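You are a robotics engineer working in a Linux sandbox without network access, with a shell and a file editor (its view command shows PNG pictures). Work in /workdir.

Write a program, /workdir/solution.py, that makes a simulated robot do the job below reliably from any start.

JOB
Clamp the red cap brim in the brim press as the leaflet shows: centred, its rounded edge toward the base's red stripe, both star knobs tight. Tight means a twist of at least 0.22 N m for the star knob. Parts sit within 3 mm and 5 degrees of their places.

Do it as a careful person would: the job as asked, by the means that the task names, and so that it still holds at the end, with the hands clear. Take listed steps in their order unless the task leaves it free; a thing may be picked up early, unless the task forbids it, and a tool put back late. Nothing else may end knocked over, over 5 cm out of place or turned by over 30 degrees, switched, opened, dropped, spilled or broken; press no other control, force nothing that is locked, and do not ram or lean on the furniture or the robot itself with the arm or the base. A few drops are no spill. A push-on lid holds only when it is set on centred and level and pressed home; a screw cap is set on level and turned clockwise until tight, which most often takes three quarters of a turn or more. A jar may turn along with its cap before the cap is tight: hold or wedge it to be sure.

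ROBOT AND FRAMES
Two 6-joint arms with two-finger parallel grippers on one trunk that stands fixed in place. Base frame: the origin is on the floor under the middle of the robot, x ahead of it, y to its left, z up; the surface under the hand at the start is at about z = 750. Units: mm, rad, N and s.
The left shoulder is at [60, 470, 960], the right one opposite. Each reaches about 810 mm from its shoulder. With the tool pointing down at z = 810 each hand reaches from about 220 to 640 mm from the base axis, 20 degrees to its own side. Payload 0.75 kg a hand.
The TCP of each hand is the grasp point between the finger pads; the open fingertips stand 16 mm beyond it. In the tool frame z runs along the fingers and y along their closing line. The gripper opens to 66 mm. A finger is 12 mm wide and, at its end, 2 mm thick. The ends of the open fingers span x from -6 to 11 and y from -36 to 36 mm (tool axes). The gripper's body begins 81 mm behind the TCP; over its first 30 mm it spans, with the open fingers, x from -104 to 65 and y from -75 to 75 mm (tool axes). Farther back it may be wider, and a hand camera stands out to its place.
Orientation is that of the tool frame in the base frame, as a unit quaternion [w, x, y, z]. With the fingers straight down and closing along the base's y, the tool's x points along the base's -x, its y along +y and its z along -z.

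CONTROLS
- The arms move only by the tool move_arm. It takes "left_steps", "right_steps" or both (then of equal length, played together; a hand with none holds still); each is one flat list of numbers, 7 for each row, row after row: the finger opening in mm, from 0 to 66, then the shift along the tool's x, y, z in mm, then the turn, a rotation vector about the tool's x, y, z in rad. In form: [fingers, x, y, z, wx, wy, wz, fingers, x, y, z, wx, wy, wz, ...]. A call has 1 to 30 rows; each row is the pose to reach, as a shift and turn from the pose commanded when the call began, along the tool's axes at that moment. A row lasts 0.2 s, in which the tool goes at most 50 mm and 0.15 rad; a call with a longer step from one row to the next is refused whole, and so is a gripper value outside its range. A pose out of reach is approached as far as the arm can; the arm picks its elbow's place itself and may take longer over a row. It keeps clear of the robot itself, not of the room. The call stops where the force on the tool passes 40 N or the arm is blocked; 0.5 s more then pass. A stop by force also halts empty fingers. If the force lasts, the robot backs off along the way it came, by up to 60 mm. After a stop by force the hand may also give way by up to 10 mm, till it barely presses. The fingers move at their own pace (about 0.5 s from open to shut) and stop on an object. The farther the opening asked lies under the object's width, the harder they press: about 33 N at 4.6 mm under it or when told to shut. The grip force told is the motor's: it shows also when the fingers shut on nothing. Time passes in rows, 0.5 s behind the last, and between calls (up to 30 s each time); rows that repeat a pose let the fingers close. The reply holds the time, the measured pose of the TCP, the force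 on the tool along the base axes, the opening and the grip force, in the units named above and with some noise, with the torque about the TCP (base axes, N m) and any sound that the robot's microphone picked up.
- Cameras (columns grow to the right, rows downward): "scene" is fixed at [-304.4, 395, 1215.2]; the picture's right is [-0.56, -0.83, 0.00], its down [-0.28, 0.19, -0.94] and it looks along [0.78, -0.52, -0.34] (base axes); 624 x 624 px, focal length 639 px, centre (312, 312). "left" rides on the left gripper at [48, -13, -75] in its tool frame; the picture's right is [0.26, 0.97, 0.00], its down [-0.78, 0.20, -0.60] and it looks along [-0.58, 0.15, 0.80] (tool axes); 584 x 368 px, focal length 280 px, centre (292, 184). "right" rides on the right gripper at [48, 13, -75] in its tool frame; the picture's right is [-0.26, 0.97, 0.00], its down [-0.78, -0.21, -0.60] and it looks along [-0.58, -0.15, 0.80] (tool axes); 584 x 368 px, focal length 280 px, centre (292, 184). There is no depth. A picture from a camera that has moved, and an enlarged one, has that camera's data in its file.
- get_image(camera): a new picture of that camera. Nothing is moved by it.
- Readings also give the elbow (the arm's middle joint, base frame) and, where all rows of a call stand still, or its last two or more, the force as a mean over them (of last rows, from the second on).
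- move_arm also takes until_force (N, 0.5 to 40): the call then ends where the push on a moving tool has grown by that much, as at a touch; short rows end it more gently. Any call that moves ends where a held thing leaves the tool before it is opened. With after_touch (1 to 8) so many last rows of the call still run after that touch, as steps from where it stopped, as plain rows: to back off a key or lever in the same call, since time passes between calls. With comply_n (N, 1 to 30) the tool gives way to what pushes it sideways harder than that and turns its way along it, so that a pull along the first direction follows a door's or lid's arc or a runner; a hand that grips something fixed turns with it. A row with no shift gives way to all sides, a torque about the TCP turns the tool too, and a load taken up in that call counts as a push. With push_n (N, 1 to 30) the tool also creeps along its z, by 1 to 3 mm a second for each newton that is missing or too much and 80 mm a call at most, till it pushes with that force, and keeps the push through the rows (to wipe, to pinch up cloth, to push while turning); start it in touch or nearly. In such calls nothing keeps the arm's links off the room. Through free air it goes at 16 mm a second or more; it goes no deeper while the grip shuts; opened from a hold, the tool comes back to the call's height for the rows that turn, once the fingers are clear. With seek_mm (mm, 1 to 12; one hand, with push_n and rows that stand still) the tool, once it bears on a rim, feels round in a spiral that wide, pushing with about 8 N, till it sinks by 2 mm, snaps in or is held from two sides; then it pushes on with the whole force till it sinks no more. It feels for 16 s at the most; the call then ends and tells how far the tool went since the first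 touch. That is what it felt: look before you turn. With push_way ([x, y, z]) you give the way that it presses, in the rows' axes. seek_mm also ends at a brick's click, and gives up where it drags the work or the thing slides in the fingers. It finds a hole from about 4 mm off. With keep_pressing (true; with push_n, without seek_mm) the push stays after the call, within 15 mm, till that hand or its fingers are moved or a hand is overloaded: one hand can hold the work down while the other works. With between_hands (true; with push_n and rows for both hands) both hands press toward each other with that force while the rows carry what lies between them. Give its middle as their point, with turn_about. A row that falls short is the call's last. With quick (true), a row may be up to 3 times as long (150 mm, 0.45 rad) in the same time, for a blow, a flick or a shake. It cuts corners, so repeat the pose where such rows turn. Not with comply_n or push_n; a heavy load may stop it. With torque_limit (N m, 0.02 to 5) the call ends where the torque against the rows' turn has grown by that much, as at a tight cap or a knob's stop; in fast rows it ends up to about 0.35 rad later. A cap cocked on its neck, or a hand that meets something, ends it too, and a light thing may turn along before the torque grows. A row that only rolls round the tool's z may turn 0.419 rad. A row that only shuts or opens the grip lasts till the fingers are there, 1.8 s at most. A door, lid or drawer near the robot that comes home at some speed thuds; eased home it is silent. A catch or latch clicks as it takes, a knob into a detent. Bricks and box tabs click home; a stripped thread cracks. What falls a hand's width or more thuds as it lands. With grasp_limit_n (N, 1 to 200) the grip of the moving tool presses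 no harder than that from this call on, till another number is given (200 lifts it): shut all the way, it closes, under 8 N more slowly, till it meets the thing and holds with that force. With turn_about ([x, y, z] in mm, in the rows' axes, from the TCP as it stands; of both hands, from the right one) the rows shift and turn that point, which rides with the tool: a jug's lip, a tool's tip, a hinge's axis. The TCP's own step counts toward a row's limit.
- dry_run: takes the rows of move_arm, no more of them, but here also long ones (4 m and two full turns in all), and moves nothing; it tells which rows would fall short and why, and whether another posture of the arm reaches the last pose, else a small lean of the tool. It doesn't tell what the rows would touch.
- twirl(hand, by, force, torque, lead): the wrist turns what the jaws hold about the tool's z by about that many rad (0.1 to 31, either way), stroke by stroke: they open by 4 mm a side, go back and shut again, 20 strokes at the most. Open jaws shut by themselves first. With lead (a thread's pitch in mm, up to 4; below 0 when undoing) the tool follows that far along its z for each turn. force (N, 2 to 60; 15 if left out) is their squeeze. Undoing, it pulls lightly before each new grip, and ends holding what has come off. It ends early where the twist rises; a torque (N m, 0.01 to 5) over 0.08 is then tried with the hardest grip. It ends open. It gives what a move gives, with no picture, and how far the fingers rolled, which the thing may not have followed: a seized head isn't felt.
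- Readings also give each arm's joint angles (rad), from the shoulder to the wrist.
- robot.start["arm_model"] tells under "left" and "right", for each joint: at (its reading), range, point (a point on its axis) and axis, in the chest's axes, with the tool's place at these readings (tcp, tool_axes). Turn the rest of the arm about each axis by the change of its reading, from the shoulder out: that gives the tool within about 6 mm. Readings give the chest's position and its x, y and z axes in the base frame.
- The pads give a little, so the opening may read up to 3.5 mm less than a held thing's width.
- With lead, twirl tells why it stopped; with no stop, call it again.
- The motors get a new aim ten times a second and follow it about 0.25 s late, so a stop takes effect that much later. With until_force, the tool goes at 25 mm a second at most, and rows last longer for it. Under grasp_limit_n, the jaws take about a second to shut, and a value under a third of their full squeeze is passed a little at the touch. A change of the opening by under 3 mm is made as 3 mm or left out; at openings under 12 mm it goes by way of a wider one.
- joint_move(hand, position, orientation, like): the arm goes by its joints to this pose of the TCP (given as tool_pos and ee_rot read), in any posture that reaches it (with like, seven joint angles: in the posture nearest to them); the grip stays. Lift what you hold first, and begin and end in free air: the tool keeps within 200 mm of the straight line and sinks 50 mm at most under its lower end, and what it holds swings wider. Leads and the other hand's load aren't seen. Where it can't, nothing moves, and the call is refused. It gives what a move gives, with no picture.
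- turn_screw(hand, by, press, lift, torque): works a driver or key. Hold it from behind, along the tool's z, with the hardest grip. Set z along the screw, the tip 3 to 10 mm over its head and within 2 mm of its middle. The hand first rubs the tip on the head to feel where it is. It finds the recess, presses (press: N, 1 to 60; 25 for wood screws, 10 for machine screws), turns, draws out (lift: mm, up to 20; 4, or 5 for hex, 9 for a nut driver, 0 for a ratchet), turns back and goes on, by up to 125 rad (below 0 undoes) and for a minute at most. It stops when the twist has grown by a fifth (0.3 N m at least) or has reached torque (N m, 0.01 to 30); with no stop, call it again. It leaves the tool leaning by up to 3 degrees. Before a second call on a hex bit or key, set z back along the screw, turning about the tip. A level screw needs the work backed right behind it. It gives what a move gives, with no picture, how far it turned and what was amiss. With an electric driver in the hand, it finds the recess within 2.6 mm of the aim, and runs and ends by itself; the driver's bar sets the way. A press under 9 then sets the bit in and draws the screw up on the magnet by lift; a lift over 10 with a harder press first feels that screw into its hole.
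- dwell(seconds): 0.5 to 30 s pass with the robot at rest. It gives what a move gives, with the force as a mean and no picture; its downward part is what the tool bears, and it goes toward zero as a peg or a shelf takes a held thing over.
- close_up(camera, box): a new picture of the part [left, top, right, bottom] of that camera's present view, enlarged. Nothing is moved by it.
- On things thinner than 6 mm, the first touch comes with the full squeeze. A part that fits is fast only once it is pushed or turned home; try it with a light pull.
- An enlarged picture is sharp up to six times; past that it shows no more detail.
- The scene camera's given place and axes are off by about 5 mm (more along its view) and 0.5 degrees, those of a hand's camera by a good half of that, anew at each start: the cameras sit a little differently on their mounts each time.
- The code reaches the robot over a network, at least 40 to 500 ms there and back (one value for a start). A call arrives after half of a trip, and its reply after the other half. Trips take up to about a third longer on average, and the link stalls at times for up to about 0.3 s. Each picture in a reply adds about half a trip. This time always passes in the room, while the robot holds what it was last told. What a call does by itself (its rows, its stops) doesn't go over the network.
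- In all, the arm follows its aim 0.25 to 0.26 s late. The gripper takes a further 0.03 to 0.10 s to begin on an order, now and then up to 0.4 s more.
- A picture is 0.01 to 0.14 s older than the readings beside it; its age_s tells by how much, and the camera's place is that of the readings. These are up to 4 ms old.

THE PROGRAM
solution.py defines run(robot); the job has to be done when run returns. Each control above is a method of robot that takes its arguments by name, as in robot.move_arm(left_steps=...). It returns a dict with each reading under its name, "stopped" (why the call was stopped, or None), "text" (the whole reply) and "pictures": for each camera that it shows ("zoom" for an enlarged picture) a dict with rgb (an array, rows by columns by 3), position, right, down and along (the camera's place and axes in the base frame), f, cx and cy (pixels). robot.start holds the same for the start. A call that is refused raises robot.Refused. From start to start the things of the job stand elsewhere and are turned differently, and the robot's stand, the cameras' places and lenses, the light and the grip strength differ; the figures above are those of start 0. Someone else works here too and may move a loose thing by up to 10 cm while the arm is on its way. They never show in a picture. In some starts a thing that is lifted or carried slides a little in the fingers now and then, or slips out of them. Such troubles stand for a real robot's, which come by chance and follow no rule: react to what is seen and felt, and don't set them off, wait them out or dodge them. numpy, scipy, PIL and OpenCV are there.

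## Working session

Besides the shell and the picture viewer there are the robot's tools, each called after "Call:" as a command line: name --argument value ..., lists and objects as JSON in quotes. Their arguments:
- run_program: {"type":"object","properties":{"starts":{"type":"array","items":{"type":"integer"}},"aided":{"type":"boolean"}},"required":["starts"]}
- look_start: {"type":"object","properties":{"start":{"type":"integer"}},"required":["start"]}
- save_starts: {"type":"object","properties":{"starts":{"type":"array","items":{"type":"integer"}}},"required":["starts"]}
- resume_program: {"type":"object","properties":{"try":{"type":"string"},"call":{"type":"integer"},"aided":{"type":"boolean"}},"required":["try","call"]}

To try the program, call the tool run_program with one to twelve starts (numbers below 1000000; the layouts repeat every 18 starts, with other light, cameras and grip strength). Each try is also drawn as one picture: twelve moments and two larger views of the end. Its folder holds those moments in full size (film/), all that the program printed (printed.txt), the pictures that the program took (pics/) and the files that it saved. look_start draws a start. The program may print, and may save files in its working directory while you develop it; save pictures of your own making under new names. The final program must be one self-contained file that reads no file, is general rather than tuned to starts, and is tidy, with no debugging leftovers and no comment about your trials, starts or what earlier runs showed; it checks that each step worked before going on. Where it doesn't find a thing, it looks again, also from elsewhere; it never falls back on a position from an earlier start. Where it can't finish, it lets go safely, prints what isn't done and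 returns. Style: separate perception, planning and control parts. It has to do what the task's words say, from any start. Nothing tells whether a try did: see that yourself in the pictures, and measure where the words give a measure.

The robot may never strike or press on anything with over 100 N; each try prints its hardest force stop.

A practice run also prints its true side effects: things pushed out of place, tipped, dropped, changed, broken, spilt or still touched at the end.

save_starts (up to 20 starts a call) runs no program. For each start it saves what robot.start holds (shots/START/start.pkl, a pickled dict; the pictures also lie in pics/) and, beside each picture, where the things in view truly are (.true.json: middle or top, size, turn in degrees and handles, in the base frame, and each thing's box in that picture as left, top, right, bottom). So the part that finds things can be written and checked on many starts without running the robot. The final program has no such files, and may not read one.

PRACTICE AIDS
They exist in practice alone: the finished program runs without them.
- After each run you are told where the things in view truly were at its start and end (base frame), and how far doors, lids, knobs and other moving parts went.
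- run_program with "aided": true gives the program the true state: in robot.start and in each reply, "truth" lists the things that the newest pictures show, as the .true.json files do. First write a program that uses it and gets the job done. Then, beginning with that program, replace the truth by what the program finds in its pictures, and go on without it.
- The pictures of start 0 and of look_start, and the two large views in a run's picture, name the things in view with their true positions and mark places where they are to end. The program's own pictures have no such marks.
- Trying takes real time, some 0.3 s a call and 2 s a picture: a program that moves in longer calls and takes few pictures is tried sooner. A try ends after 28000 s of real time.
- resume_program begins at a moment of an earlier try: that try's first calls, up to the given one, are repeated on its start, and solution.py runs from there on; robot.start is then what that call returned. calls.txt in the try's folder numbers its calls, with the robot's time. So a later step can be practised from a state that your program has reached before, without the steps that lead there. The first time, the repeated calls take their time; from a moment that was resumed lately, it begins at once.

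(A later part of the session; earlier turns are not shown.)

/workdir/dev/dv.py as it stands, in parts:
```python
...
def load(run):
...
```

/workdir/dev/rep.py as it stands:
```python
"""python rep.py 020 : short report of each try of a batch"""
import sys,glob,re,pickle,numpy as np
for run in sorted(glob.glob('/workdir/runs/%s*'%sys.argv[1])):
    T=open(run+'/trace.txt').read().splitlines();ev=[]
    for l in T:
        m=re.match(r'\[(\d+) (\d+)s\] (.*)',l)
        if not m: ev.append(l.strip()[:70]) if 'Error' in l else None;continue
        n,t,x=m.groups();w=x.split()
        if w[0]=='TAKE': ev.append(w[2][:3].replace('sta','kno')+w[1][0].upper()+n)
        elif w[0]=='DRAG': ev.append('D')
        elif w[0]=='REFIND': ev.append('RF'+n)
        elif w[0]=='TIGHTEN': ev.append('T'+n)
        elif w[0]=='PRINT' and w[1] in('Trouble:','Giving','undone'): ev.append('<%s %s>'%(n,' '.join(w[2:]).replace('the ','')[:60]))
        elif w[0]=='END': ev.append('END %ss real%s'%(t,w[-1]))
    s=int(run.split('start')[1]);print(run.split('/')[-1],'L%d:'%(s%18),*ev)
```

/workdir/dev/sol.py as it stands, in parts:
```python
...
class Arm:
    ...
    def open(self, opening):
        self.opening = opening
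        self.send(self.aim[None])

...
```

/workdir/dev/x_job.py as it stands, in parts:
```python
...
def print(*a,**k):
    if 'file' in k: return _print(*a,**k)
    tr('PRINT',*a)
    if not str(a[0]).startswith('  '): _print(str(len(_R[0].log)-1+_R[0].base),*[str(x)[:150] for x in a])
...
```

Call:
run_program --starts '[55,56,57,58,59,60]' --aided true

```text
start 55: the program ran to its end; ended at 871 s after 424 calls; force stops 0; side effects: none; picture: runs/021_start55/film.png
truly, at the start (base frame, mm): press base middle [411.0, -74.0, 796.0], turned -178.0 degrees; lower mould middle [391.0, 305.0, 780.0], turned 178.0 degrees; cap brim middle [505.0, 201.0, 788.0], turned -92.0 degrees; upper mould middle [465.0, -345.0, 780.0], turned 0.0 degrees; stop sleeve middle [621.0, -250.0, 777.0], turned 126.0 degrees; washer middle [445.0, -225.0, 769.0], turned -90.0 degrees; stop sleeve middle [640.0, -197.0, 760.0], turned 79.0 degrees; washer middle [445.0, -280.0, 769.0], turned -90.0 degrees; star knob middle [561.0, -186.0, 763.0], turned -73.0 degrees; star knob middle [365.0, -280.0, 771.0], turned -90.0 degrees; brim board middle [445.0, 204.0, 777.0], turned -92.0 degrees; clamp board middle [465.0, -285.0, 761.0], turned -90.0 degrees
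truly, at the end (base frame, mm): press base middle [380.0, -74.0, 796.0], turned 141.0 degrees; lower mould middle [380.0, -74.0, 789.0], turned 141.0 degrees; cap brim middle [377.0, -79.0, 798.0], turned 141.0 degrees; upper mould middle [379.0, -74.0, 810.0], turned -39.0 degrees; stop sleeve middle [293.0, -2.0, 791.0], turned -168.0 degrees; washer middle [293.0, -3.0, 833.0], turned -23.0 degrees; stop sleeve middle [466.0, -144.0, 791.0], turned -72.0 degrees; washer middle [466.0, -145.0, 833.0], turned -69.0 degrees; star knob middle [294.0, -3.0, 847.0], turned 72.0 degrees; star knob middle [467.0, -145.0, 847.0], turned -127.0 degrees; box lid middle [613.0, 458.0, 850.0], turned -88.0 degrees; clamp board middle [467.0, -282.0, 761.0], turned -89.0 degrees; baseball cap middle [644.0, 454.0, 824.0], its own corners [[515.0, 534.0, 788.0], [515.0, 391.0, 777.0], [723.0, 380.0, 810.0], [720.0, 516.0, 832.0]], 71% lying open; baseball cap middle [622.0, 464.0, 799.0], its own corners [[473.0, 530.0, 765.0], [483.0, 380.0, 763.0], [693.0, 388.0, 765.0], [750.0, 557.0, 812.0]], 68% lying open; baseball cap middle [619.0, 464.0, 796.0], its own corners [[483.0, 536.0, 756.0], [489.0, 382.0, 756.0], [697.0, 403.0, 764.0], [698.0, 538.0, 766.0]], 70% lying open; cap brush middle [559.0, -478.0, 766.0], turned -62.0 degrees
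truly, parts that move: lint roller roll turns from 0 (shut) to 360 (open) degrees: 0 at the start, 0 to 0 on the way, 0 at the end
424 undone ['sleeve', 'star knob']

start 56: the program ran to its end; ended at 1360 s after 552 calls; force stops 0; side effects: none; picture: runs/021_start56/film.png
truly, at the start (base frame, mm): press base middle [397.0, 67.0, 796.0], turned -19.0 degrees; lower mould middle [280.0, 342.0, 783.0], turned 96.0 degrees; cap brim middle [477.0, 322.0, 788.0], turned -79.0 degrees; upper mould middle [429.0, -222.0, 780.0], turned 3.0 degrees; stop sleeve middle [501.0, -128.0, 785.0], turned -119.0 degrees; washer middle [402.0, -103.0, 769.0], turned -87.0 degrees; stop sleeve middle [550.0, -163.0, 785.0], turned -174.0 degrees; washer middle [405.0, -158.0, 769.0], turned -87.0 degrees; star knob middle [347.0, -99.0, 771.0], turned 31.0 degrees; star knob middle [325.0, -162.0, 771.0], turned -87.0 degrees; clamp board middle [425.0, -162.0, 761.0], turned -87.0 degrees; brim board middle [418.0, 310.0, 777.0], turned -79.0 degrees; cap brush middle [509.0, -378.0, 766.0], turned -62.0 degrees; brim press leaflet middle [719.0, 98.0, 883.0], turned -87.0 degrees
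truly, at the end (base frame, mm): press base middle [325.0, 51.0, 796.0], turned 54.0 degrees; lower mould middle [325.0, 51.0, 789.0], turned 54.0 degrees; cap brim middle [321.0, 53.0, 798.0], turned 54.0 degrees; upper mould middle [326.0, 51.0, 810.0], turned 54.0 degrees; stop sleeve middle [391.0, 142.0, 791.0], turned -123.0 degrees; washer middle [391.0, 142.0, 833.0], turned -124.0 degrees; stop sleeve middle [260.0, -40.0, 791.0], turned -106.0 degrees; washer middle [260.0, -39.0, 833.0], turned -78.0 degrees; star knob middle [260.0, -39.0, 847.0], turned -54.0 degrees; star knob middle [391.0, 142.0, 847.0], turned -44.0 degrees; box lid middle [563.0, 558.0, 850.0], turned -88.0 degrees; brim board middle [418.0, 310.0, 777.0], turned -79.0 degrees; cap brush middle [509.0, -378.0, 766.0], turned -62.0 degrees; baseball cap middle [594.0, 555.0, 824.0], its own corners [[465.0, 634.0, 788.0], [465.0, 491.0, 777.0], [673.0, 480.0, 810.0], [670.0, 616.0, 832.0]], 71% lying open; lint roller roll middle [522.0, -557.0, 776.0], turned to 0.0 degrees (shut 0.0, open 360.0); baseball cap middle [572.0, 564.0, 799.0], its own corners [[423.0, 630.0, 765.0], [433.0, 480.0, 763.0], [643.0, 488.0, 765.0], [700.0, 657.0, 812.0]], 68% lying open
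truly, parts that move: lint roller roll turns from 0 (shut) to 360 (open) degrees: 0 at the start, 0 to 0 on the way, 0 at the end
322 Trouble: the star knob catches on its way down.
552 undone []

start 57: the program ran to its end; ended at 1259 s after 494 calls; force stops 0; side effects: none; picture: runs/021_start57/film.png
truly, at the start (base frame, mm): press base middle [473.0, 55.0, 796.0], turned 180.0 degrees; lower mould middle [364.0, 341.0, 783.0], turned -132.0 degrees; cap brim middle [529.0, 365.0, 788.0], turned -85.0 degrees; upper mould middle [426.0, -176.0, 780.0], turned 4.0 degrees; stop sleeve middle [518.0, -91.0, 785.0], turned -66.0 degrees; washer middle [397.0, -57.0, 769.0], turned -86.0 degrees; stop sleeve middle [448.0, -83.0, 785.0], turned -64.0 degrees; washer middle [401.0, -112.0, 769.0], turned -86.0 degrees; star knob middle [585.0, -58.0, 765.0], turned 6.0 degrees; star knob middle [315.0, -47.0, 771.0], turned -87.0 degrees; clamp board middle [421.0, -116.0, 761.0], turned -86.0 degrees; cap brush middle [559.0, -328.0, 766.0], turned -62.0 degrees; brim board middle [470.0, 360.0, 777.0], turned -85.0 degrees
truly, at the end (base frame, mm): press base middle [398.0, 89.0, 796.0], turned -150.0 degrees; lower mould middle [398.0, 88.0, 789.0], turned -150.0 degrees; cap brim middle [402.0, 83.0, 798.0], turned -150.0 degrees; upper mould middle [397.0, 89.0, 810.0], turned 30.0 degrees; stop sleeve middle [301.0, 33.0, 791.0], turned -36.0 degrees; washer middle [495.0, 145.0, 833.0], turned -56.0 degrees; stop sleeve middle [494.0, 145.0, 791.0], turned -1.0 degrees; washer middle [301.0, 33.0, 833.0], turned -105.0 degrees; star knob middle [495.0, 145.0, 847.0], turned 88.0 degrees; star knob middle [301.0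, 32.0, 847.0], turned -117.0 degrees; brim board middle [470.0, 360.0, 777.0], turned -85.0 degrees; box lid middle [613.0, 608.0, 850.0], turned -88.0 degrees; lint roller roll middle [572.0, -507.0, 776.0], turned to 0.0 degrees (shut 0.0, open 360.0); lint roller middle [565.0, -558.0, 776.0], turned 82.0 degrees; cap brush middle [559.0, -328.0, 766.0], turned -62.0 degrees
truly, parts that move: lint roller roll turns from 0 (shut) to 360 (open) degrees: 0 at the start, 0 to 0 on the way, 0 at the end
184 Trouble: the sleeve catches on its way down.
494 undone []

start 58: the program ran to its end; ended at 182 s after 71 calls; force stops 0; side effects: none; picture: runs/021_start58/film.png
truly, at the start (base frame, mm): press base middle [349.0, 113.0, 796.0], turned -112.0 degrees; lower mould middle [259.0, 390.0, 783.0], turned -145.0 degrees; cap brim middle [430.0, 365.0, 788.0], turned -90.0 degrees; upper mould middle [365.0, -195.0, 780.0], turned 0.0 degrees; stop sleeve middle [295.0, -132.0, 785.0], turned 46.0 degrees; washer middle [345.0, -75.0, 769.0], turned -90.0 degrees; stop sleeve middle [521.0, -36.0, 777.0], turned -56.0 degrees; washer middle [345.0, -130.0, 769.0], turned -90.0 degrees; star knob middle [430.0, -95.0, 771.0], turned -176.0 degrees; clamp board middle [365.0, -135.0, 761.0], turned -90.0 degrees; brim board middle [370.0, 365.0, 777.0], turned -90.0 degrees; cap brush middle [459.0, -328.0, 766.0], turned -62.0 degrees; brim press leaflet middle [699.0, 157.0, 883.0], turned -90.0 degrees
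truly, at the end (base frame, mm): press base middle [349.0, 113.0, 796.0], turned -112.0 degrees; lower mould middle [259.0, 390.0, 783.0], turned -145.0 degrees; cap brim middle [430.0, 365.0, 788.0], turned -90.0 degrees; upper mould middle [365.0, -195.0, 780.0], turned 0.0 degrees; stop sleeve middle [295.0, -132.0, 785.0], turned 46.0 degrees; washer middle [345.0, -75.0, 769.0], turned -90.0 degrees; stop sleeve middle [521.0, -36.0, 777.0], turned -56.0 degrees; washer middle [345.0, -130.0, 769.0], turned -90.0 degrees; star knob middle [430.0, -95.0, 771.0], turned -176.0 degrees; star knob middle [209.0, -117.0, 763.0], turned 72.0 degrees; brim board middle [370.0, 365.0, 777.0], turned -90.0 degrees; box lid middle [513.0, 608.0, 850.0], turned -88.0 degrees; lint roller roll middle [472.0, -507.0, 776.0], turned to 0.0 degrees (shut 0.0, open 360.0); cap brush middle [459.0, -328.0, 766.0], turned -62.0 degrees; lint roller middle [465.0, -558.0, 776.0], turned 82.0 degrees; baseball cap middle [544.0, 605.0, 824.0], its own corners [[415.0, 684.0, 788.0], [415.0, 541.0, 777.0], [623.0, 530.0, 810.0], [620.0, 666.0, 832.0]], 71% lying open
truly, parts that move: lint roller roll turns from 0 (shut) to 360 (open) degrees: 0 at the start, 0 to 0 on the way, 0 at the end
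70 Giving up: the star knob is nowhere to be seen
71 undone ['lower mould', 'brim', 'sleeve', 'sleeve', 'upper mould', 'washer', 'washer', 'star knob', 'star knob']

start 59: the program ran to its end; ended at 1030 s after 500 calls; force stops 0; side effects: cap brush was pushed out of place; picture: runs/021_start59/film.png
truly, at the start (base frame, mm): press base middle [401.0, 8.0, 796.0], turned -150.0 degrees; lower mould middle [337.0, 296.0, 783.0], turned -19.0 degrees; cap brim middle [464.0, 246.0, 788.0], turned -101.0 degrees; upper mould middle [395.0, -280.0, 780.0], turned 4.0 degrees; stop sleeve middle [421.0, -194.0, 785.0], turned -128.0 degrees; washer middle [367.0, -162.0, 769.0], turned -86.0 degrees; stop sleeve middle [312.0, -239.0, 785.0], turned 11.0 degrees; washer middle [371.0, -217.0, 769.0], turned -86.0 degrees; star knob middle [282.0, -155.0, 771.0], turned 85.0 degrees; star knob middle [519.0, -170.0, 771.0], turned 154.0 degrees; brim board middle [405.0, 257.0, 777.0], turned -101.0 degrees; clamp board middle [391.0, -220.0, 761.0], turned -86.0 degrees; brim press leaflet middle [716.0, 133.0, 883.0], turned -106.0 degrees
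truly, at the end (base frame, mm): press base middle [358.0, -30.0, 796.0], turned 152.0 degrees; lower mould middle [358.0, -29.0, 789.0], turned -27.0 degrees; cap brim middle [358.0, -34.0, 798.0], turned 153.0 degrees; upper mould middle [415.0, -364.0, 772.0], turned -180.0 degrees; stop sleeve middle [260.0, 23.0, 791.0], turned -82.0 degrees; washer middle [367.0, -162.0, 769.0], turned -86.0 degrees; stop sleeve middle [458.0, -82.0, 791.0], turned 26.0 degrees; washer middle [371.0, -217.0, 769.0], turned -86.0 degrees; star knob middle [282.0, -155.0, 771.0], turned 85.0 degrees; star knob middle [519.0, -170.0, 771.0], turned 154.0 degrees; box lid middle [563.0, 508.0, 850.0], turned -88.0 degrees; baseball cap middle [594.0, 504.0, 824.0], its own corners [[465.0, 584.0, 788.0], [465.0, 441.0, 777.0], [673.0, 430.0, 810.0], [670.0, 566.0, 832.0]], 71% lying open; cap brush middle [505.0, -435.0, 766.0], turned -31.0 degrees; baseball cap middle [572.0, 514.0, 799.0], its own corners [[423.0, 580.0, 765.0], [433.0, 430.0, 763.0], [643.0, 438.0, 765.0], [700.0, 607.0, 812.0]], 68% lying open; baseball cap middle [569.0, 514.0, 796.0], its own corners [[433.0, 586.0, 756.0], [439.0, 432.0, 756.0], [647.0, 453.0, 764.0], [648.0, 588.0, 766.0]], 70% lying open; brim board middle [405.0, 257.0, 777.0], turned -101.0 degrees
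truly, parts that move: lint roller roll turns from 0 (shut) to 360 (open) degrees: 0 at the start, 0 to 0 on the way, 0 at the end; spray bottle trigger turns from 0 (shut) to 20 (open) degrees: -0 at the start, -0 to -0 on the way, -0 at the end
54 Trouble: the press base is not where it should be.
255 Trouble: the press base is not where it should be.
285 Trouble: the upper mould catches on its way down.
302 Trouble: the press base is not where it should be.
332 Trouble: the upper mould catches on its way down.
353 Trouble: the press base is not where it should be.
368 Trouble: the press base is not where it should be.
413 Trouble: the upper mould catches on its way down.
435 Trouble: the upper mould catches on its way down.
460 Trouble: the press base is not where it should be.
490 Trouble: the upper mould catches on its way down.
490 Giving up: the upper mould would not go to its place
500 undone ['upper mould', 'washer', 'washer', 'star knob', 'star knob']

start 60: the program ran to its end; ended at 1316 s after 637 calls; force stops 0; side effects: none; picture: runs/021_start60/film.png
truly, at the start (base frame, mm): press base middle [373.0, -7.0, 796.0], turned 158.0 degrees; lower mould middle [279.0, 306.0, 781.0], turned -88.0 degrees; cap brim middle [454.0, 201.0, 788.0], turned -86.0 degrees; upper mould middle [439.0, -332.0, 780.0], turned 7.0 degrees; stop sleeve middle [564.0, -227.0, 785.0], turned 70.0 degrees; washer middle [404.0, -216.0, 769.0], turned -83.0 degrees; stop sleeve middle [484.0, -219.0, 785.0], turned 97.0 degrees; washer middle [411.0, -270.0, 769.0], turned -83.0 degrees; star knob middle [304.0, -189.0, 765.0], turned -113.0 degrees; star knob middle [300.0, -286.0, 771.0], turned -140.0 degrees; brim board middle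 [395.0, 196.0, 777.0], turned -86.0 degrees; clamp board middle [431.0, -273.0, 761.0], turned -83.0 degrees; brim press leaflet middle [721.0, -120.0, 883.0], turned -93.0 degrees
truly, at the end (base frame, mm): press base middle [364.0, -42.0, 796.0], turned 142.0 degrees; lower mould middle [365.0, -42.0, 789.0], turned 142.0 degrees; cap brim middle [361.0, -47.0, 798.0], turned 142.0 degrees; upper mould middle [364.0, -41.0, 810.0], turned -38.0 degrees; stop sleeve middle [453.0, -110.0, 791.0], turned 95.0 degrees; stop sleeve middle [276.0, 27.0, 791.0], turned 170.0 degrees; washer middle [411.0, -270.0, 769.0], turned -83.0 degrees; star knob middle [304.0, -189.0, 765.0], turned -113.0 degrees; star knob middle [300.0, -286.0, 771.0], turned -140.0 degrees; box lid middle [563.0, 458.0, 850.0], turned -88.0 degrees; baseball cap middle [594.0, 454.0, 824.0], its own corners [[465.0, 534.0, 788.0], [465.0, 391.0, 777.0], [673.0, 380.0, 810.0], [670.0, 516.0, 832.0]], 71% lying open; baseball cap middle [572.0, 464.0, 799.0], its own corners [[423.0, 530.0, 765.0], [433.0, 380.0, 763.0], [643.0, 388.0, 765.0], [700.0, 557.0, 812.0]], 68% lying open; cap brush middle [509.0, -478.0, 766.0], turned -62.0 degrees; clamp board middle [431.0, -273.0, 761.0], turned -83.0 degrees; storage box middle [563.0, 458.0, 800.0], turned -88.0 degrees; brim board middle [394.0, 196.0, 777.0], turned -86.0 degrees
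truly, parts that move: lint roller roll turns from 0 (shut) to 360 (open) degrees: 0 at the start, 0 to 0 on the way, 0 at the end
144 Trouble: the sleeve catches on its way down.
151 Trouble: the press base is not where it should be.
225 Trouble: the washer is not where it should be.
258 Trouble: the washer is nowhere to be seen.
269 Trouble: the washer is not where it should be.
301 Trouble: the washer is nowhere to be seen.
322 Trouble: the washer is not where it should be.
356 Trouble: the washer is nowhere to be seen.
391 Trouble: the washer is nowhere to be seen.
426 Trouble: the washer is nowhere to be seen.
461 Trouble: the washer is nowhere to be seen.
496 Trouble: the washer is nowhere to be seen.
531 Trouble: the washer is nowhere to be seen.
566 Trouble: the washer is nowhere to be seen.
601 Trouble: the washer is nowhere to be seen.
636 Trouble: the washer is nowhere to be seen.
636 Giving up: the washer would not go to its place
637 undone ['washer', 'washer', 'star knob', 'star knob']
```

```bash
cd /workdir; python dev/rep.py 021; sort -k2 -n /tmp/mon.txt | tail -2; awk '{print $3}' /tmp/mon.txt | sort -n | tail -1; for s in 55 56 57; do grep "miss" runs/021_start$s/trace.txt | grep PRINT | tail -9 | cut -c1-100; done
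```

```text
021_start55 L1: D D lowL75 lowL90 briL109 sleR129 sleR145 uppR165 wasR189 wasR208 knoR223 T240 knoR318 T336 <424 ['sleeve', 'star knob']> END 871s real1934
021_start56 L2: D D D D lowL99 briL114 sleR134 sleR151 sleL187 uppR209 wasR234 wasR249 knoR264 knoL278 <322 star knob catches on its way down.> T360 knoR435 T454 <552 []> END 1360s real2945
021_start57 L3: D D lowL69 briL84 briL109 sleR129 sleL154 <184 sleeve catches on its way down.> uppR198 wasR229 wasL245 knoR261 T279 knoR360 knoL375 knoL390 T407 <494 []> END 1258s real2481
021_start58 L4: <70 up: star knob is nowhere to be seen> <71 ['lower mould', 'brim', 'sleeve', 'sleeve', 'upper mould', '> END 182s real292
021_start59 L5: D <54 press base is not where it should be.> RF54 D D lowL89 briL105 sleR124 sleL149 sleR170 sleR196 sleR221 uppR241 <255 press base is not where it should be.> RF256 <285 upper mould catches on its way down.> uppR292 <302 press base is not where it should be.> RF303 <332 upper mould catches on its way down.> uppR339 <353 press base is not where it should be.> RF354 <368 press base is not where it should be.> RF369 uppR384 <413 upper mould catches on its way down.> <435 upper mould catches on its way down.> uppR442 <460 press base is not where it should be.> RF461 <490 upper mould catches on its way down.> <490 up: upper mould would not go to its place> <500 ['upper mould', 'washer', 'washer', 'star knob', 'star knob'> END 1029s real1868
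021_start60 L6: D lowL55 briL79 sleR99 sleR115 <144 sleeve catches on its way down.> <151 press base is not where it should be.> RF152 sleR166 uppR186 wasR206 <225 washer is not where it should be.> RF225 <258 washer is nowhere to be seen.> wasR266 <269 washer is not where it should be.> RF269 <301 washer is nowhere to be seen.> wasL309 <322 washer is not where it should be.> RF325 <356 washer is nowhere to be seen.> RF360 <391 washer is nowhere to be seen.> RF395 <426 washer is nowhere to be seen.> RF430 <461 washer is nowhere to be seen.> RF465 <496 washer is nowhere to be seen.> RF500 <531 washer is nowhere to be seen.> RF535 <566 washer is nowhere to be seen.> RF570 <601 washer is nowhere to be seen.> RF605 <636 washer is nowhere to be seen.> <636 up: washer would not go to its place> <637 ['washer', 'washer', 'star knob', 'star knob']> END 1316s real2466
[423 864s] PRINT    miss lower mould [-0.4 -2.3  0.4] [-0.6  0.1 -0.1]
[423 864s] PRINT    miss brim [-0.6 -1.3  0.1] [ 0.4 -0.3 -0.2]
[423 864s] PRINT    miss sleeve [ 0.8 -3.4  0.5] [-0.7 -0.2  0.1]
[423 864s] PRINT    miss sleeve [ 0.6 -2.3  0.2] [-0.5  0.1 -0.1]
[423 864s] PRINT    miss upper mould [ 0.8 -1.8 -0.7] [ 0.2  0.1 -0.3]
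[423 864s] PRINT    miss washer [ 0.5 -2.2  0.9] [ 1.7 -1.9 -0.2]
[423 864s] PRINT    miss washer [0.  0.7 1. ] [ 3.4 -2.3 -0.2]
[423 864s] PRINT    miss star knob [ 0.3 -3.3 -0.2] [ 0.2 -0.8  5.5]
[423 864s] PRINT    miss star knob [ 0.3 -2.4 -0.1] [-0.2 -0.2  1.8]
[550 1351s] PRINT    miss lower mould [-0.1  0.2  0. ] [-0.3  0.3  0.2]
[550 1351s] PRINT    miss brim [-0.9 -0.4 -0.1] [ 0.3 -0.4  0.3]
[550 1351s] PRINT    miss sleeve [ 0.7 -0.4 -0.1] [-0.  -0.  -0.2]
[550 1351s] PRINT    miss sleeve [-1.  -0.1 -0.2] [ 0.3  0.  -0.3]
[550 1351s] PRINT    miss upper mould [ 0.5 -0.5 -0.9] [-0.1 -0.1 -0.1]
[550 1351s] PRINT    miss washer [-0.6 -0.2  1.2] [-0.6  3.7 -0.3]
[550 1351s] PRINT    miss washer [-0.9 -0.2 -0.5] [0.5 0.  0.5]
[550 1351s] PRINT    miss star knob [ 0.4  0.3 -0.4] [ 0.4 -0.9  6.8]
[550 1351s] PRINT    miss star knob [ 0.2  0.  -0.6] [ 0.5 -0.1 -1.8]
[492 1250s] PRINT    miss lower mould [0.4 0.6 0.7] [-0.7 -0.  -0. ]
[492 1250s] PRINT    miss brim [-0.9  1.8  0.1] [-0.3 -1.  -0.1]
[492 1250s] PRINT    miss sleeve [-0.1 -0.4  0.5] [-0.5  0.6 -1.4]
[492 1250s] PRINT    miss sleeve [-0.2  0.3 -0.1] [-0.1 -0.2  0.1]
[492 1250s] PRINT    miss upper mould [ 0.8 -0.4 -0.6] [-0.4  0.1 -0.2]
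[492 1250s] PRINT    miss washer [ 0.5 -0.3  0.5] [ 4.3 -2.8  0.2]
[492 1250s] PRINT    miss washer [0.2 0.7 0.9] [-2.2 -2.4  0.1]
[492 1250s] PRINT    miss star knob [0.2 0.1 0.1] [ 0.  -0.3  3.3]
[492 1250s] PRINT    miss star knob [-0.3 -0.1  0.3] [-0.2 -0.2 -2.6]sort: cannot read: /tmp/mon.txt: No such file or directory
awk: fatal: cannot open file `/tmp/mon.txt' for reading: No such file or directory
```

View /workdir/runs/021_start55/film.png

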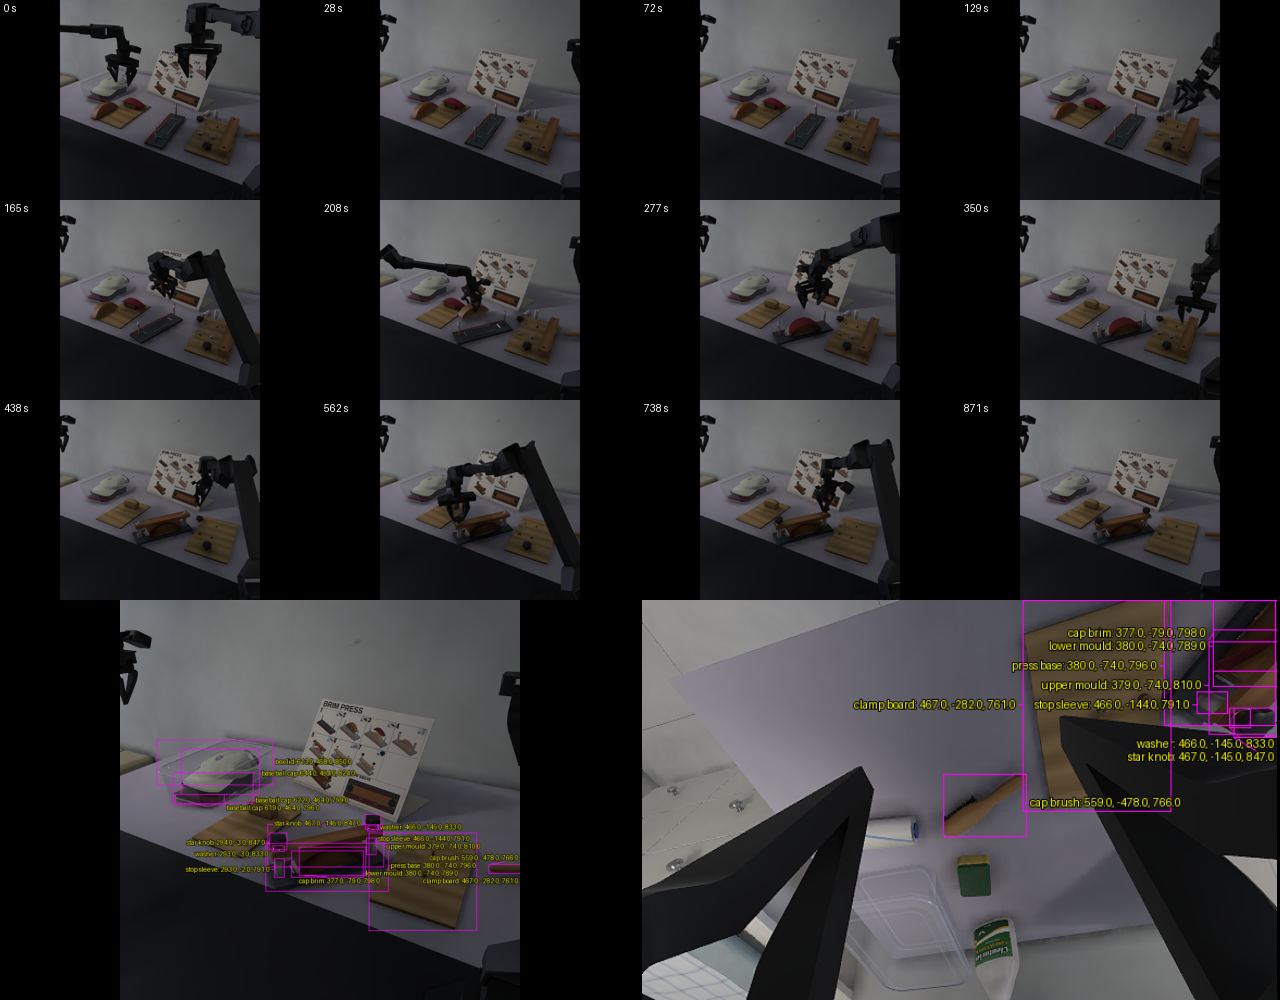

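```bash
cd /workdir; ls runs/021_start58 | grep -v obs_ | head -20; cat dev/ob.py; grep -v "  at " runs/021_start58/trace.txt | cut -c1-150 | head -50
```

```text
calls.txt
film
film.png
log.pkl
pics
printed.txt
solution.py
trace.txt
import sys,glob,cv2,numpy as np
run=glob.glob('/workdir/runs/'+sys.argv[1])[0];ims=[]
for n in sys.argv[2:]:
    im=cv2.imread(f'{run}/obs_{n.split(":")[0]}.jpg')
    if ':' in n:
        x,y,s=map(int,n.split(':')[1].split(','));w,h=584//s,368//s;x=min(max(x-w//2,0),584-w);y=min(max(y-h//2,0),368-h);im=cv2.resize(im[y:y+h,x:x+w],(584,368),interpolation=cv2.INTER_CUBIC)
    ims.append(cv2.resize(im,(584,368)))
c=2 if len(ims)<5 else 3
while len(ims)%c: ims.append(0*ims[0])
cv2.imwrite('/workdir/v/a.png',np.vstack([np.hstack(ims[i:i+c]) for i in range(0,len(ims),c)]))
[38 82s] cand press base 72@[353, 116, 796] 18@[659, 100, 800]
[38 82s] cand brim 94@[433, 369, 789]
[38 82s] cand lower mould 76@[261, 394, 783] 42@[351, -193, 776]
[38 82s] cand upper mould 80@[370, -193, 780] 36@[301, -193, 780]
[38 82s] cand star knob 82@[434, -94, 773] 26@[172, -506, 770] 15@[186, -398, 765]
[38 82s] cand sleeve 80@[299, -130, 785] 77@[526, -34, 777] 35@[467, -465, 779]
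[38 82s] cand washer 99@[349, -73, 771] 92@[350, -128, 770] 41@[299, -132, 762]
[45 121s] see right 41 pres60 leaf100 B100 uppe77 slee99 slee92 star84 wash85 wash88
[45 121s] see right 43 pres60 leaf100 B100 uppe85 slee88 star98 wash91
[45 121s] see right 45 pres56 pres63 B100 uppe82 slee100 slee91 star91 wash93 wash95
[45 121s] cand star knob 18@[336, -7, 762] 12@[312, -177, 772] 8@[333, -31, 756]
[51 134s] see right 47 pres61 leaf96 B100 uppe87 slee91 star100 wash86
[51 134s] see right 49 pres51 pres52 B96 uppe85 star95 wash93 wash95
[51 134s] see right 51 pres65 B100 uppe94 slee64 star92 wash89 wash93
[51 134s] cand star knob 17@[335, -8, 779] 11@[312, -177, 772] 9@[334, -28, 780]
[57 146s] see right 53 pres66 leaf100 B96 uppe96 slee85 slee80 star89 wash93 wash91
[57 146s] see right 55 pres77 B100 uppe82 slee89 slee100 star78 wash81
[57 146s] see right 57 pres61 leaf97 B97 B100 uppe77 slee85 slee86 star98 wash87 wash87
[57 146s] cand star knob 28@[217, -113, 760] 24@[187, -319, 764] 20@[615, -357, 762]
[63 161s] see right 59 pres100 B95 uppe71 slee91 star100 wash96 wash100
[63 161s] see right 61 leaf91 B94 uppe81 slee93
[63 161s] see right 63 B100 uppe84
[70 174s] see left 66 B87 uppe88 slee100 slee96 star92 wash97 wash96
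[70 174s] see left 68 B97 uppe84 slee100 star97 wash92
[70 174s] see left 70 pres73 leaf100 B91 uppe82 slee98 slee96 star93 wash100 wash100
[70 174s] cand star knob 11@[613, -357, 765] 11@[600, -393, 767] 8@[149, -515, 771]
[70 174s] PRINT Giving up: the star knob is nowhere to be seen
[71 182s] PRINT undone ['lower mould', 'brim', 'sleeve', 'sleeve', 'upper mould', 'washer', 'washer', 'star knob', 'star knob']
[71 182s] END real 292
```

```bash
cd /workdir; python dev/ob.py 021_start58 41 43 45 53 55 57
```

```text
(no output)
```

View /workdir/v/a.png

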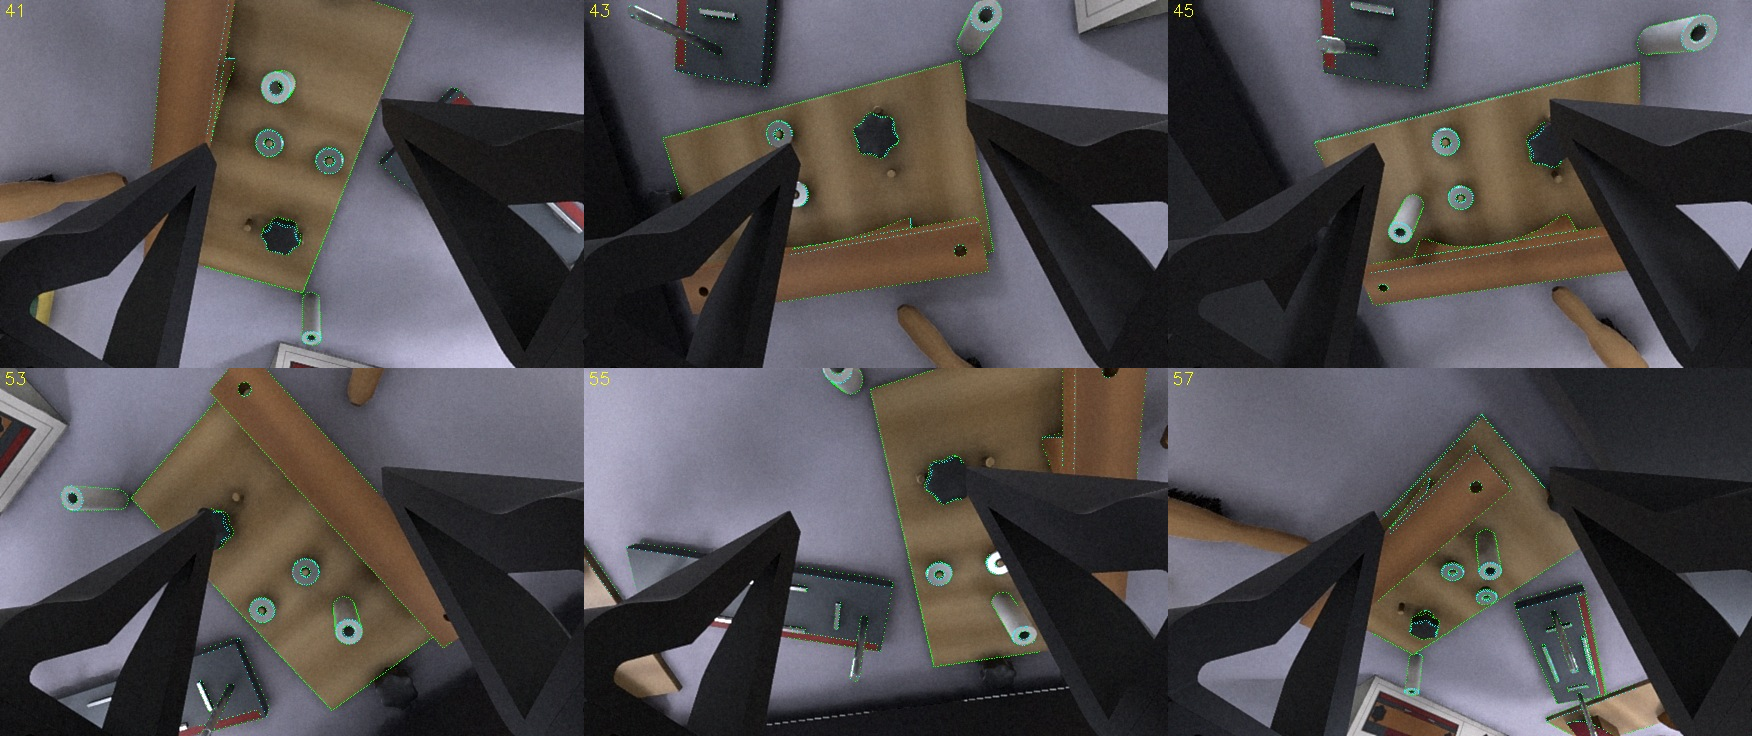

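```bash
cd /workdir; grep -v "  at " runs/021_start59/trace.txt | cut -c1-130 | awk -F'[][ ]' '$2<90 || ($2>238 && $2<305)' | head -90
```

```text
[40 94s] cand press base 67@[397, 8, 796] 16@[651, 84, 801]
[40 94s] cand brim 94@[461, 247, 788]
[40 94s] cand lower mould 85@[333, 298, 783] 51@[358, -282, 776]
[40 94s] cand upper mould 82@[391, -281, 780] 49@[363, -292, 775]
[40 94s] cand star knob 83@[515, -171, 771] 80@[278, -156, 772] 27@[734, -502, 756]
[40 94s] cand sleeve 94@[418, -195, 787] 88@[308, -239, 788] 64@[589, 12, 759]
[40 94s] cand washer 94@[367, -217, 771] 92@[363, -162, 770] 59@[308, -241, 763]
[40 94s] PLACE_BASE
[40 94s] DRAG press base left  -112.0 [-25.0, -93.0]
[42 128s] see left 42 pres81 leaf91 B96 B94 brim100 star93
[44 131s] see left 44 pres82 leaf100 B92 B95 brim95
[54 154s] see left 52 pres31 pres32 pres32 leaf100 B95 uppe75 slee100 star98 wash60
[54 154s] see left 54 pres50 pres51 pres51 leaf100 B100 lowe59 brim89
[54 154s] PRINT Trouble: the press base is not where it should be.
[54 154s] REFIND press base 
[60 165s] see left 56 B94 star100 wash93
[60 165s] see left 58 leaf97 B100 B100 lowe62 star90
[60 165s] see left 60 leaf100 B100 B90 slee100 slee96 star98 star78 wash90 wash91
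[60 165s] cand press base 65@[382, -28, 797] 48@[356, -36, 797] 47@[403, -22, 797]
[60 165s] see left 56 pres49 pres49 B95 star98 wash93
[60 165s] see left 58 pres62 leaf100 B100 B100 lowe62 star90
[60 165s] see left 60 pres82 leaf100 B100 B90 slee100 slee96 star98 star78 wash90 wash94
[60 165s] DRAG press base right  112.0 [-25.0, 93.0]
[63 176s] see right 63 pres64 pres64 leaf98 B97 uppe78 slee97 star98 wash92 wash96
[65 179s] see right 65 pres65 pres57 leaf100 B100 slee100 star97 wash86
[75 199s] see right 73 pres69 pres70 leaf100 B98 lowe89 brim95
[75 199s] see right 75 pres52 pres59 pres59 B100 B100 lowe100 brim98 slee100
[75 199s] DRAG press base right  -112.0 [-22.0, -81.0]
[77 206s] see right 77 pres66 pres66 leaf96 B99 B100 brim100 star94
[79 210s] see right 79 pres67 pres61 leaf100 B100 B97 star96
[89 230s] see right 87 pres68 pres69 B90 B100 wash97
[89 230s] see right 89 pres60 pres59 leaf100 B96 B94 brim100 star96
[89 230s] FILL lower mould
[89 230s] PRINT    miss lower mould [ 171.9 -280.    -6.6] [0.2 0.1 8.6]
[89 230s] TAKE left lower mould 
[241 518s] see right 239 pres59 pres60 leaf76 B94 B92 lowe78 brim97 slee96 slee95
[241 518s] see right 241 pres66 leaf100 B83 lowe78 brim89 slee97 slee91 star91 wash95
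[241 518s] PRINT    miss brim [-0.8 -0.9 -0.2] [ 0.9 -0.9  0.3]
[241 518s] FILL upper mould
[241 518s] PRINT    miss upper mould [-149.9  204.2  -30.4] [-0.8 -0.4 31.7]
[241 518s] TAKE right upper mould 
[243 524s] see right 243 pres53 pres44 B100 uppe86 slee76 wash90
[245 526s] see right 245 B98 uppe80 wash81
[249 533s] see right 249 B95 uppe98 wash90
[249 533s] SET_DOWN upper mould upper mould
[251 537s] see right 251 pres50 pres50 B100 uppe96 brim100 star85 star91
[253 540s] see right 253 pres50 pres50 B98 uppe96 brim80 star93 star88
[255 543s] see right 255 pres48 pres48 B100 uppe98 star90 star91
[255 543s] PRINT Trouble: the press base is not where it should be.
[256 545s] REFIND press base 
[263 560s] see left 259 leaf100 B97 B96 lowe92 brim100 slee100 slee76 star96 star90 wash90 wash97
[263 560s] see left 261 B92 B100 lowe83 brim97 slee94 star100 wash85
[263 560s] see left 263 B90 B98 lowe71 brim89 slee79 slee87
[263 560s] cand press base 58@[354, -30, 797] 28@[398, -53, 798] 21@[305, -3, 798]
[263 560s] see left 259 pres48 pres64 leaf100 B97 B96 lowe92 brim100 slee100 slee77 star96 star90 wash90 wash97
[263 560s] see left 261 pres73 B95 B100 lowe83 brim97 slee95 star100 wash82
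[263 560s] see left 263 pres58 pres60 B91 B98 lowe74 brim89 slee78 slee88
[263 560s] SET_DOWN upper mould upper mould
[266 573s] see right 266 pres50 pres50 B100 uppe97 brim68 star88
[268 576s] see right 268 pres52 pres52 B93 uppe98 brim88 star94 star87
[270 579s] see right 270 pres48 pres51 B100 uppe98 brim100 star90 star91
[272 582s] see right 272 pres50 pres50 B98 uppe98 brim85 star90 star87
[274 585s] see right 274 pres51 pres50 B100 uppe98 brim85 star88
[276 588s] see right 276 pres48 pres48 B99 uppe97 brim89 star90 star85
[278 591s] see right 278 pres51 pres50 B99 uppe98 brim100 star91
[280 594s] see right 280 pres50 pres50 B99 uppe97 brim84 star75 star88
[282 597s] see right 282 pres51 pres51 B100 uppe97 brim100 star91
[284 600s] see right 284 pres50 pres48 B100 uppe97 brim82 star82 star88
[285 603s] PRINT Trouble: the upper mould catches on its way down.
[286 605s] SET_DOWN upper mould upper mould
[288 610s] see right 288 B100 uppe99
[289 612s] LET_GO upper mould upper mould
[292 615s] see right 292 B100 uppe97
[292 615s] PRINT    miss upper mould [-229.3  252.2  -39.2] [ 0.5 -0.2 30.1]
[292 615s] PRINT    miss upper mould [-229.3  252.2  -39.2] [ 0.5 -0.2 30.1]
[292 615s] TAKE right upper mould 
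[294 618s] see right 294 B33 uppe97 star100
[296 621s] see right 296 B90 uppe98
[300 627s] see right 300 B97 uppe100
[300 627s] SET_DOWN upper mould upper mould
[302 632s] see right 302 pres48 pres51 B100 uppe97 star92
[302 632s] PRINT Trouble: the press base is not where it should be.
[303 634s] REFIND press base 
```

```bash
cd /workdir; python dev/ob.py 021_start59 52 54 87 241 251 253
```

```text
(no output)
```

View /workdir/v/a.png

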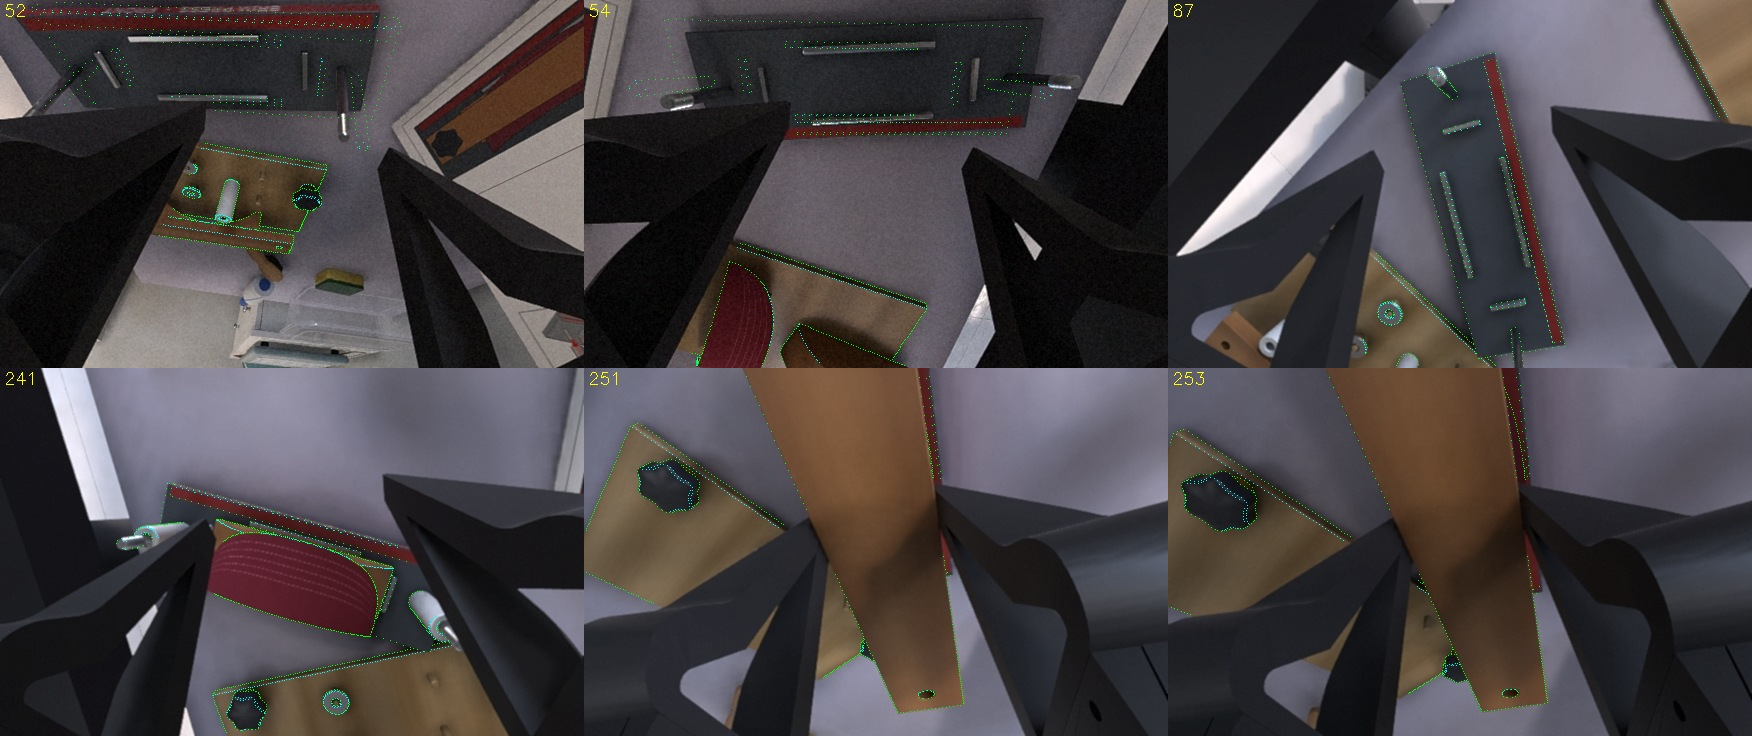

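```bash
cd /workdir; cut -c1-140 runs/021_start59/trace.txt | awk -F'[][ ]' '($2>248 && $2<275)' | grep -v " see "; echo; cut -c1-140 runs/021_start59/trace.txt | awk -F'[][ ]' '($2>123 && $2<236)' | grep -E "PRINT|TAKE|SET_|LET_"; cat > dev/tru.py <<'E'
"""python tru.py RUN name from to : truth over time"""
import sys,glob,pickle
log=pickle.load(open(glob.glob('/workdir/runs/'+sys.argv[1])[0]+'/log.pkl','rb'));a,b=int(sys.argv[3]),int(sys.argv[4]);last=None
for i,e in enumerate(log[a:b+1],a):
    x=[(t['name'][:5],t['centre'],t.get('yaw'),t.get('tilt')) for t in e[2].get('truth',[]) if any(n in t['name'] for n in sys.argv[2].split(',')) and 'leaflet' not in t['name']]
    x=' '.join('%s%s y%s t%s'%(n,[round(v) for v in c],y if y is None else round(y),t if t is None else round(t)) for n,c,y,t in x)
    if x and x!=last: print(i,x);last=x
E
python dev/tru.py 021_start59 upper,press 240 286
```

```text
[249 533s] SET_DOWN upper mould upper mould
[250 537s]   at right [355.  -29.4 885.8] miss [-2.   2.3  1.2] tilt 0 F [0.2, 1.4, 1.4] op 39.2
[252 540s]   at right [357.7 -30.1 859.1] miss [1.4 1.4 9.7] tilt 1 F [0.3, 2.1, 14.6] op 39.2
[254 543s]   at right [358.8 -30.2 883.9] miss [1.1 0.2 0.4] tilt 1 F [2.1, 3.5, -3.8] op 39.2
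[255 543s] PRINT Trouble: the press base is not where it should be.
[256 545s]   at right [357.4 -32.2 937.5] miss [-1.4 -2.  -2.2] tilt 1 F [-0.5, -0.4, -5.7] op 39.2
[256 545s] REFIND press base 
[257 549s]   at right [ 300.3 -440.7 1110.2] miss [ 0.3 -0.5  0.4] tilt 0 F [5.0, 2.0, 2.8] op 39.2
[258 553s]   at left [308.9  51.8 920.9] miss [-1.1  0.3  0.9] tilt 14 F [-5.2, 10.8, -1.4] op 65.9
[260 558s]   at left [241.1  -9.2 919.8] miss [ 1.1 -0.6 -0.2] tilt 14 F [5.5, -8.8, -0.2] op 65.9
[262 560s]   at left [380.6  -7.5 917.8] miss [ 0.6  1.  -2.2] tilt 29 F [-8.0, 8.0, -0.6] op 65.9
[263 560s] cand press base 58@[354, -30, 797] 28@[398, -53, 798] 21@[305, -3, 798]
[263 560s] SET_DOWN upper mould upper mould
[264 569s]   at left [ 301.   438.5 1111. ] miss [ 1.1 -1.6  0.5] tilt 0 F [5.3, -1.1, 3.2] op 65.9
[265 573s]   at right [354.5 -30.5 884.3] miss [-1.6  0.   0.5] tilt 1 F [1.6, 1.3, 0.8] op 39.2
[267 576s]   at right [356.7 -28.4 858.6] miss [0.6 2.3 9. ] tilt 1 F [0.5, 0.4, 12.4] op 39.2
[269 579s]   at right [357.4 -29.7 882. ] miss [ 0.8 -1.2 -1.6] tilt 1 F [-1.2, 0.2, -5.7] op 39.2
[271 582s]   at right [355.3 -28.2 858.7] miss [0.2 2.5 9.1] tilt 2 F [2.1, 2.1, 14.2] op 39.2
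[273 585s]   at right [353.7 -29.6 881.5] miss [-1.5 -1.4 -2.1] tilt 1 F [-0.3, 0.9, -5.9] op 39.2

[124 299s] PRINT    miss brim [-1.2 -1.   0.7] [ 0.7 -1.1  0.4]
[124 299s] PRINT    miss sleeve [-245.5  115.1   -5.2] [-0.2  0.4 -1.8]
[124 299s] TAKE right sleeve 
[133 317s] SET_DOWN sleeve sleeve
[138 329s] LET_GO sleeve sleeve
[141 332s] PRINT    miss sleeve [1.1 1.3 3.9] [-1.   0.2 -0.1]
[145 338s] PRINT    miss sleeve [1.7 2.4 6.1] [-0.1  0.1 -0.1]
[145 338s] PRINT    miss sleeve [1.7 2.4 6.1] [-0.1  0.1 -0.1]
[149 345s] PRINT    miss sleeve [-1.   1.1  5.8] [-0.1  0.1  2.8]
[149 345s] TAKE left sleeve 
[158 363s] SET_DOWN sleeve sleeve
[163 372s] LET_GO sleeve sleeve
[166 375s] PRINT    miss sleeve [ 0.2 -0.7  2.3] [0.2 0.2 0.3]
[170 382s] PRINT    miss sleeve [-0.6 -0.6  1.4] [ 0.1 -0.1  0.3]
[170 382s] PRINT    miss sleeve [ 55.1 207.2  -5. ] [-0.3  0.1 -2.2]
[170 382s] TAKE right sleeve 
[179 399s] SET_DOWN sleeve sleeve
[184 409s] LET_GO sleeve sleeve
[187 412s] PRINT    miss sleeve [-0.4  0.8  3.7] [-1.   0.2 -0.2]
[192 426s] PRINT    miss sleeve [1.4 0.  4.3] [ 0.  -0.3  4.4]
[192 426s] PRINT    miss sleeve [1.4 0.  4.3] [ 0.  -0.3  4.4]
[196 437s] PRINT    miss sleeve [-2.4  0.6  4.4] [-0.5 -0.1 -0.9]
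[196 437s] TAKE right sleeve 
[205 455s] SET_DOWN sleeve sleeve
[210 466s] LET_GO sleeve sleeve
[213 469s] PRINT    miss sleeve [1.4 0.3 3.3] [-0.3  1.1  0.1]
[217 477s] PRINT    miss sleeve [0.6 1.7 4.5] [-0.9  0.2  0.1]
[217 477s] PRINT    miss sleeve [0.6 1.7 4.5] [-0.9  0.2  0.1]
[221 484s] PRINT    miss sleeve [1.  2.2 4.6] [-1.2  0.3  0.1]
[221 484s] TAKE right sleeve 
[229 497s] SET_DOWN sleeve sleeve
[234 506s] LET_GO sleeve sleeve
240 press[358, -30, 796] y152 t0 upper[395, -280, 780] y4 t0
247 press[358, -30, 796] y152 t0 upper[395, -279, 780] y4 t0
248 press[358, -30, 796] y152 t0 upper[394, -278, 828] y4 t0
250 press[358, -30, 796] y152 t0 upper[355, -27, 863] y-27 t0
251 press[358, -30, 796] y152 t0 upper[355, -27, 862] y-27 t0
252 press[358, -30, 796] y152 t0 upper[357, -28, 835] y-28 t0
254 press[358, -30, 796] y152 t0 upper[359, -28, 860] y-28 t0
256 press[358, -30, 796] y152 t0 upper[357, -30, 914] y-28 t0
257 press[358, -30, 796] y152 t0 upper[301, -442, 1085] y0 t1
258 press[358, -30, 796] y152 t0 upper[300, -442, 1085] y0 t1
260 press[358, -30, 796] y152 t0 upper[300, -442, 1084] y0 t1
262 press[358, -30, 796] y152 t0 upper[299, -442, 1084] y0 t1
264 press[358, -30, 796] y152 t0 upper[299, -442, 1084] y0 t0
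265 press[358, -30, 796] y152 t0 upper[354, -28, 861] y-27 t1
267 press[358, -30, 796] y152 t0 upper[357, -26, 835] y-27 t0
269 press[358, -30, 796] y152 t0 upper[357, -27, 858] y-28 t0
270 press[358, -30, 796] y152 t0 upper[357, -28, 859] y-28 t0
271 press[358, -30, 796] y152 t0 upper[355, -26, 835] y-28 t0
273 press[358, -30, 796] y152 t0 upper[354, -28, 858] y-28 t0
275 press[358, -30, 796] y152 t0 upper[356, -27, 835] y-28 t0
277 press[358, -30, 796] y152 t0 upper[357, -27, 858] y-28 t0
279 press[358, -30, 796] y152 t0 upper[357, -27, 835] y-28 t0
281 press[358, -30, 796] y152 t0 upper[356, -27, 858] y-28 t0
283 press[358, -30, 796] y152 t0 upper[357, -26, 835] y-28 t1
285 press[358, -30, 796] y152 t0 upper[356, -27, 858] y-28 t0
286 press[358, -30, 796] y152 t0 upper[355, -28, 913] y-28 t0
```

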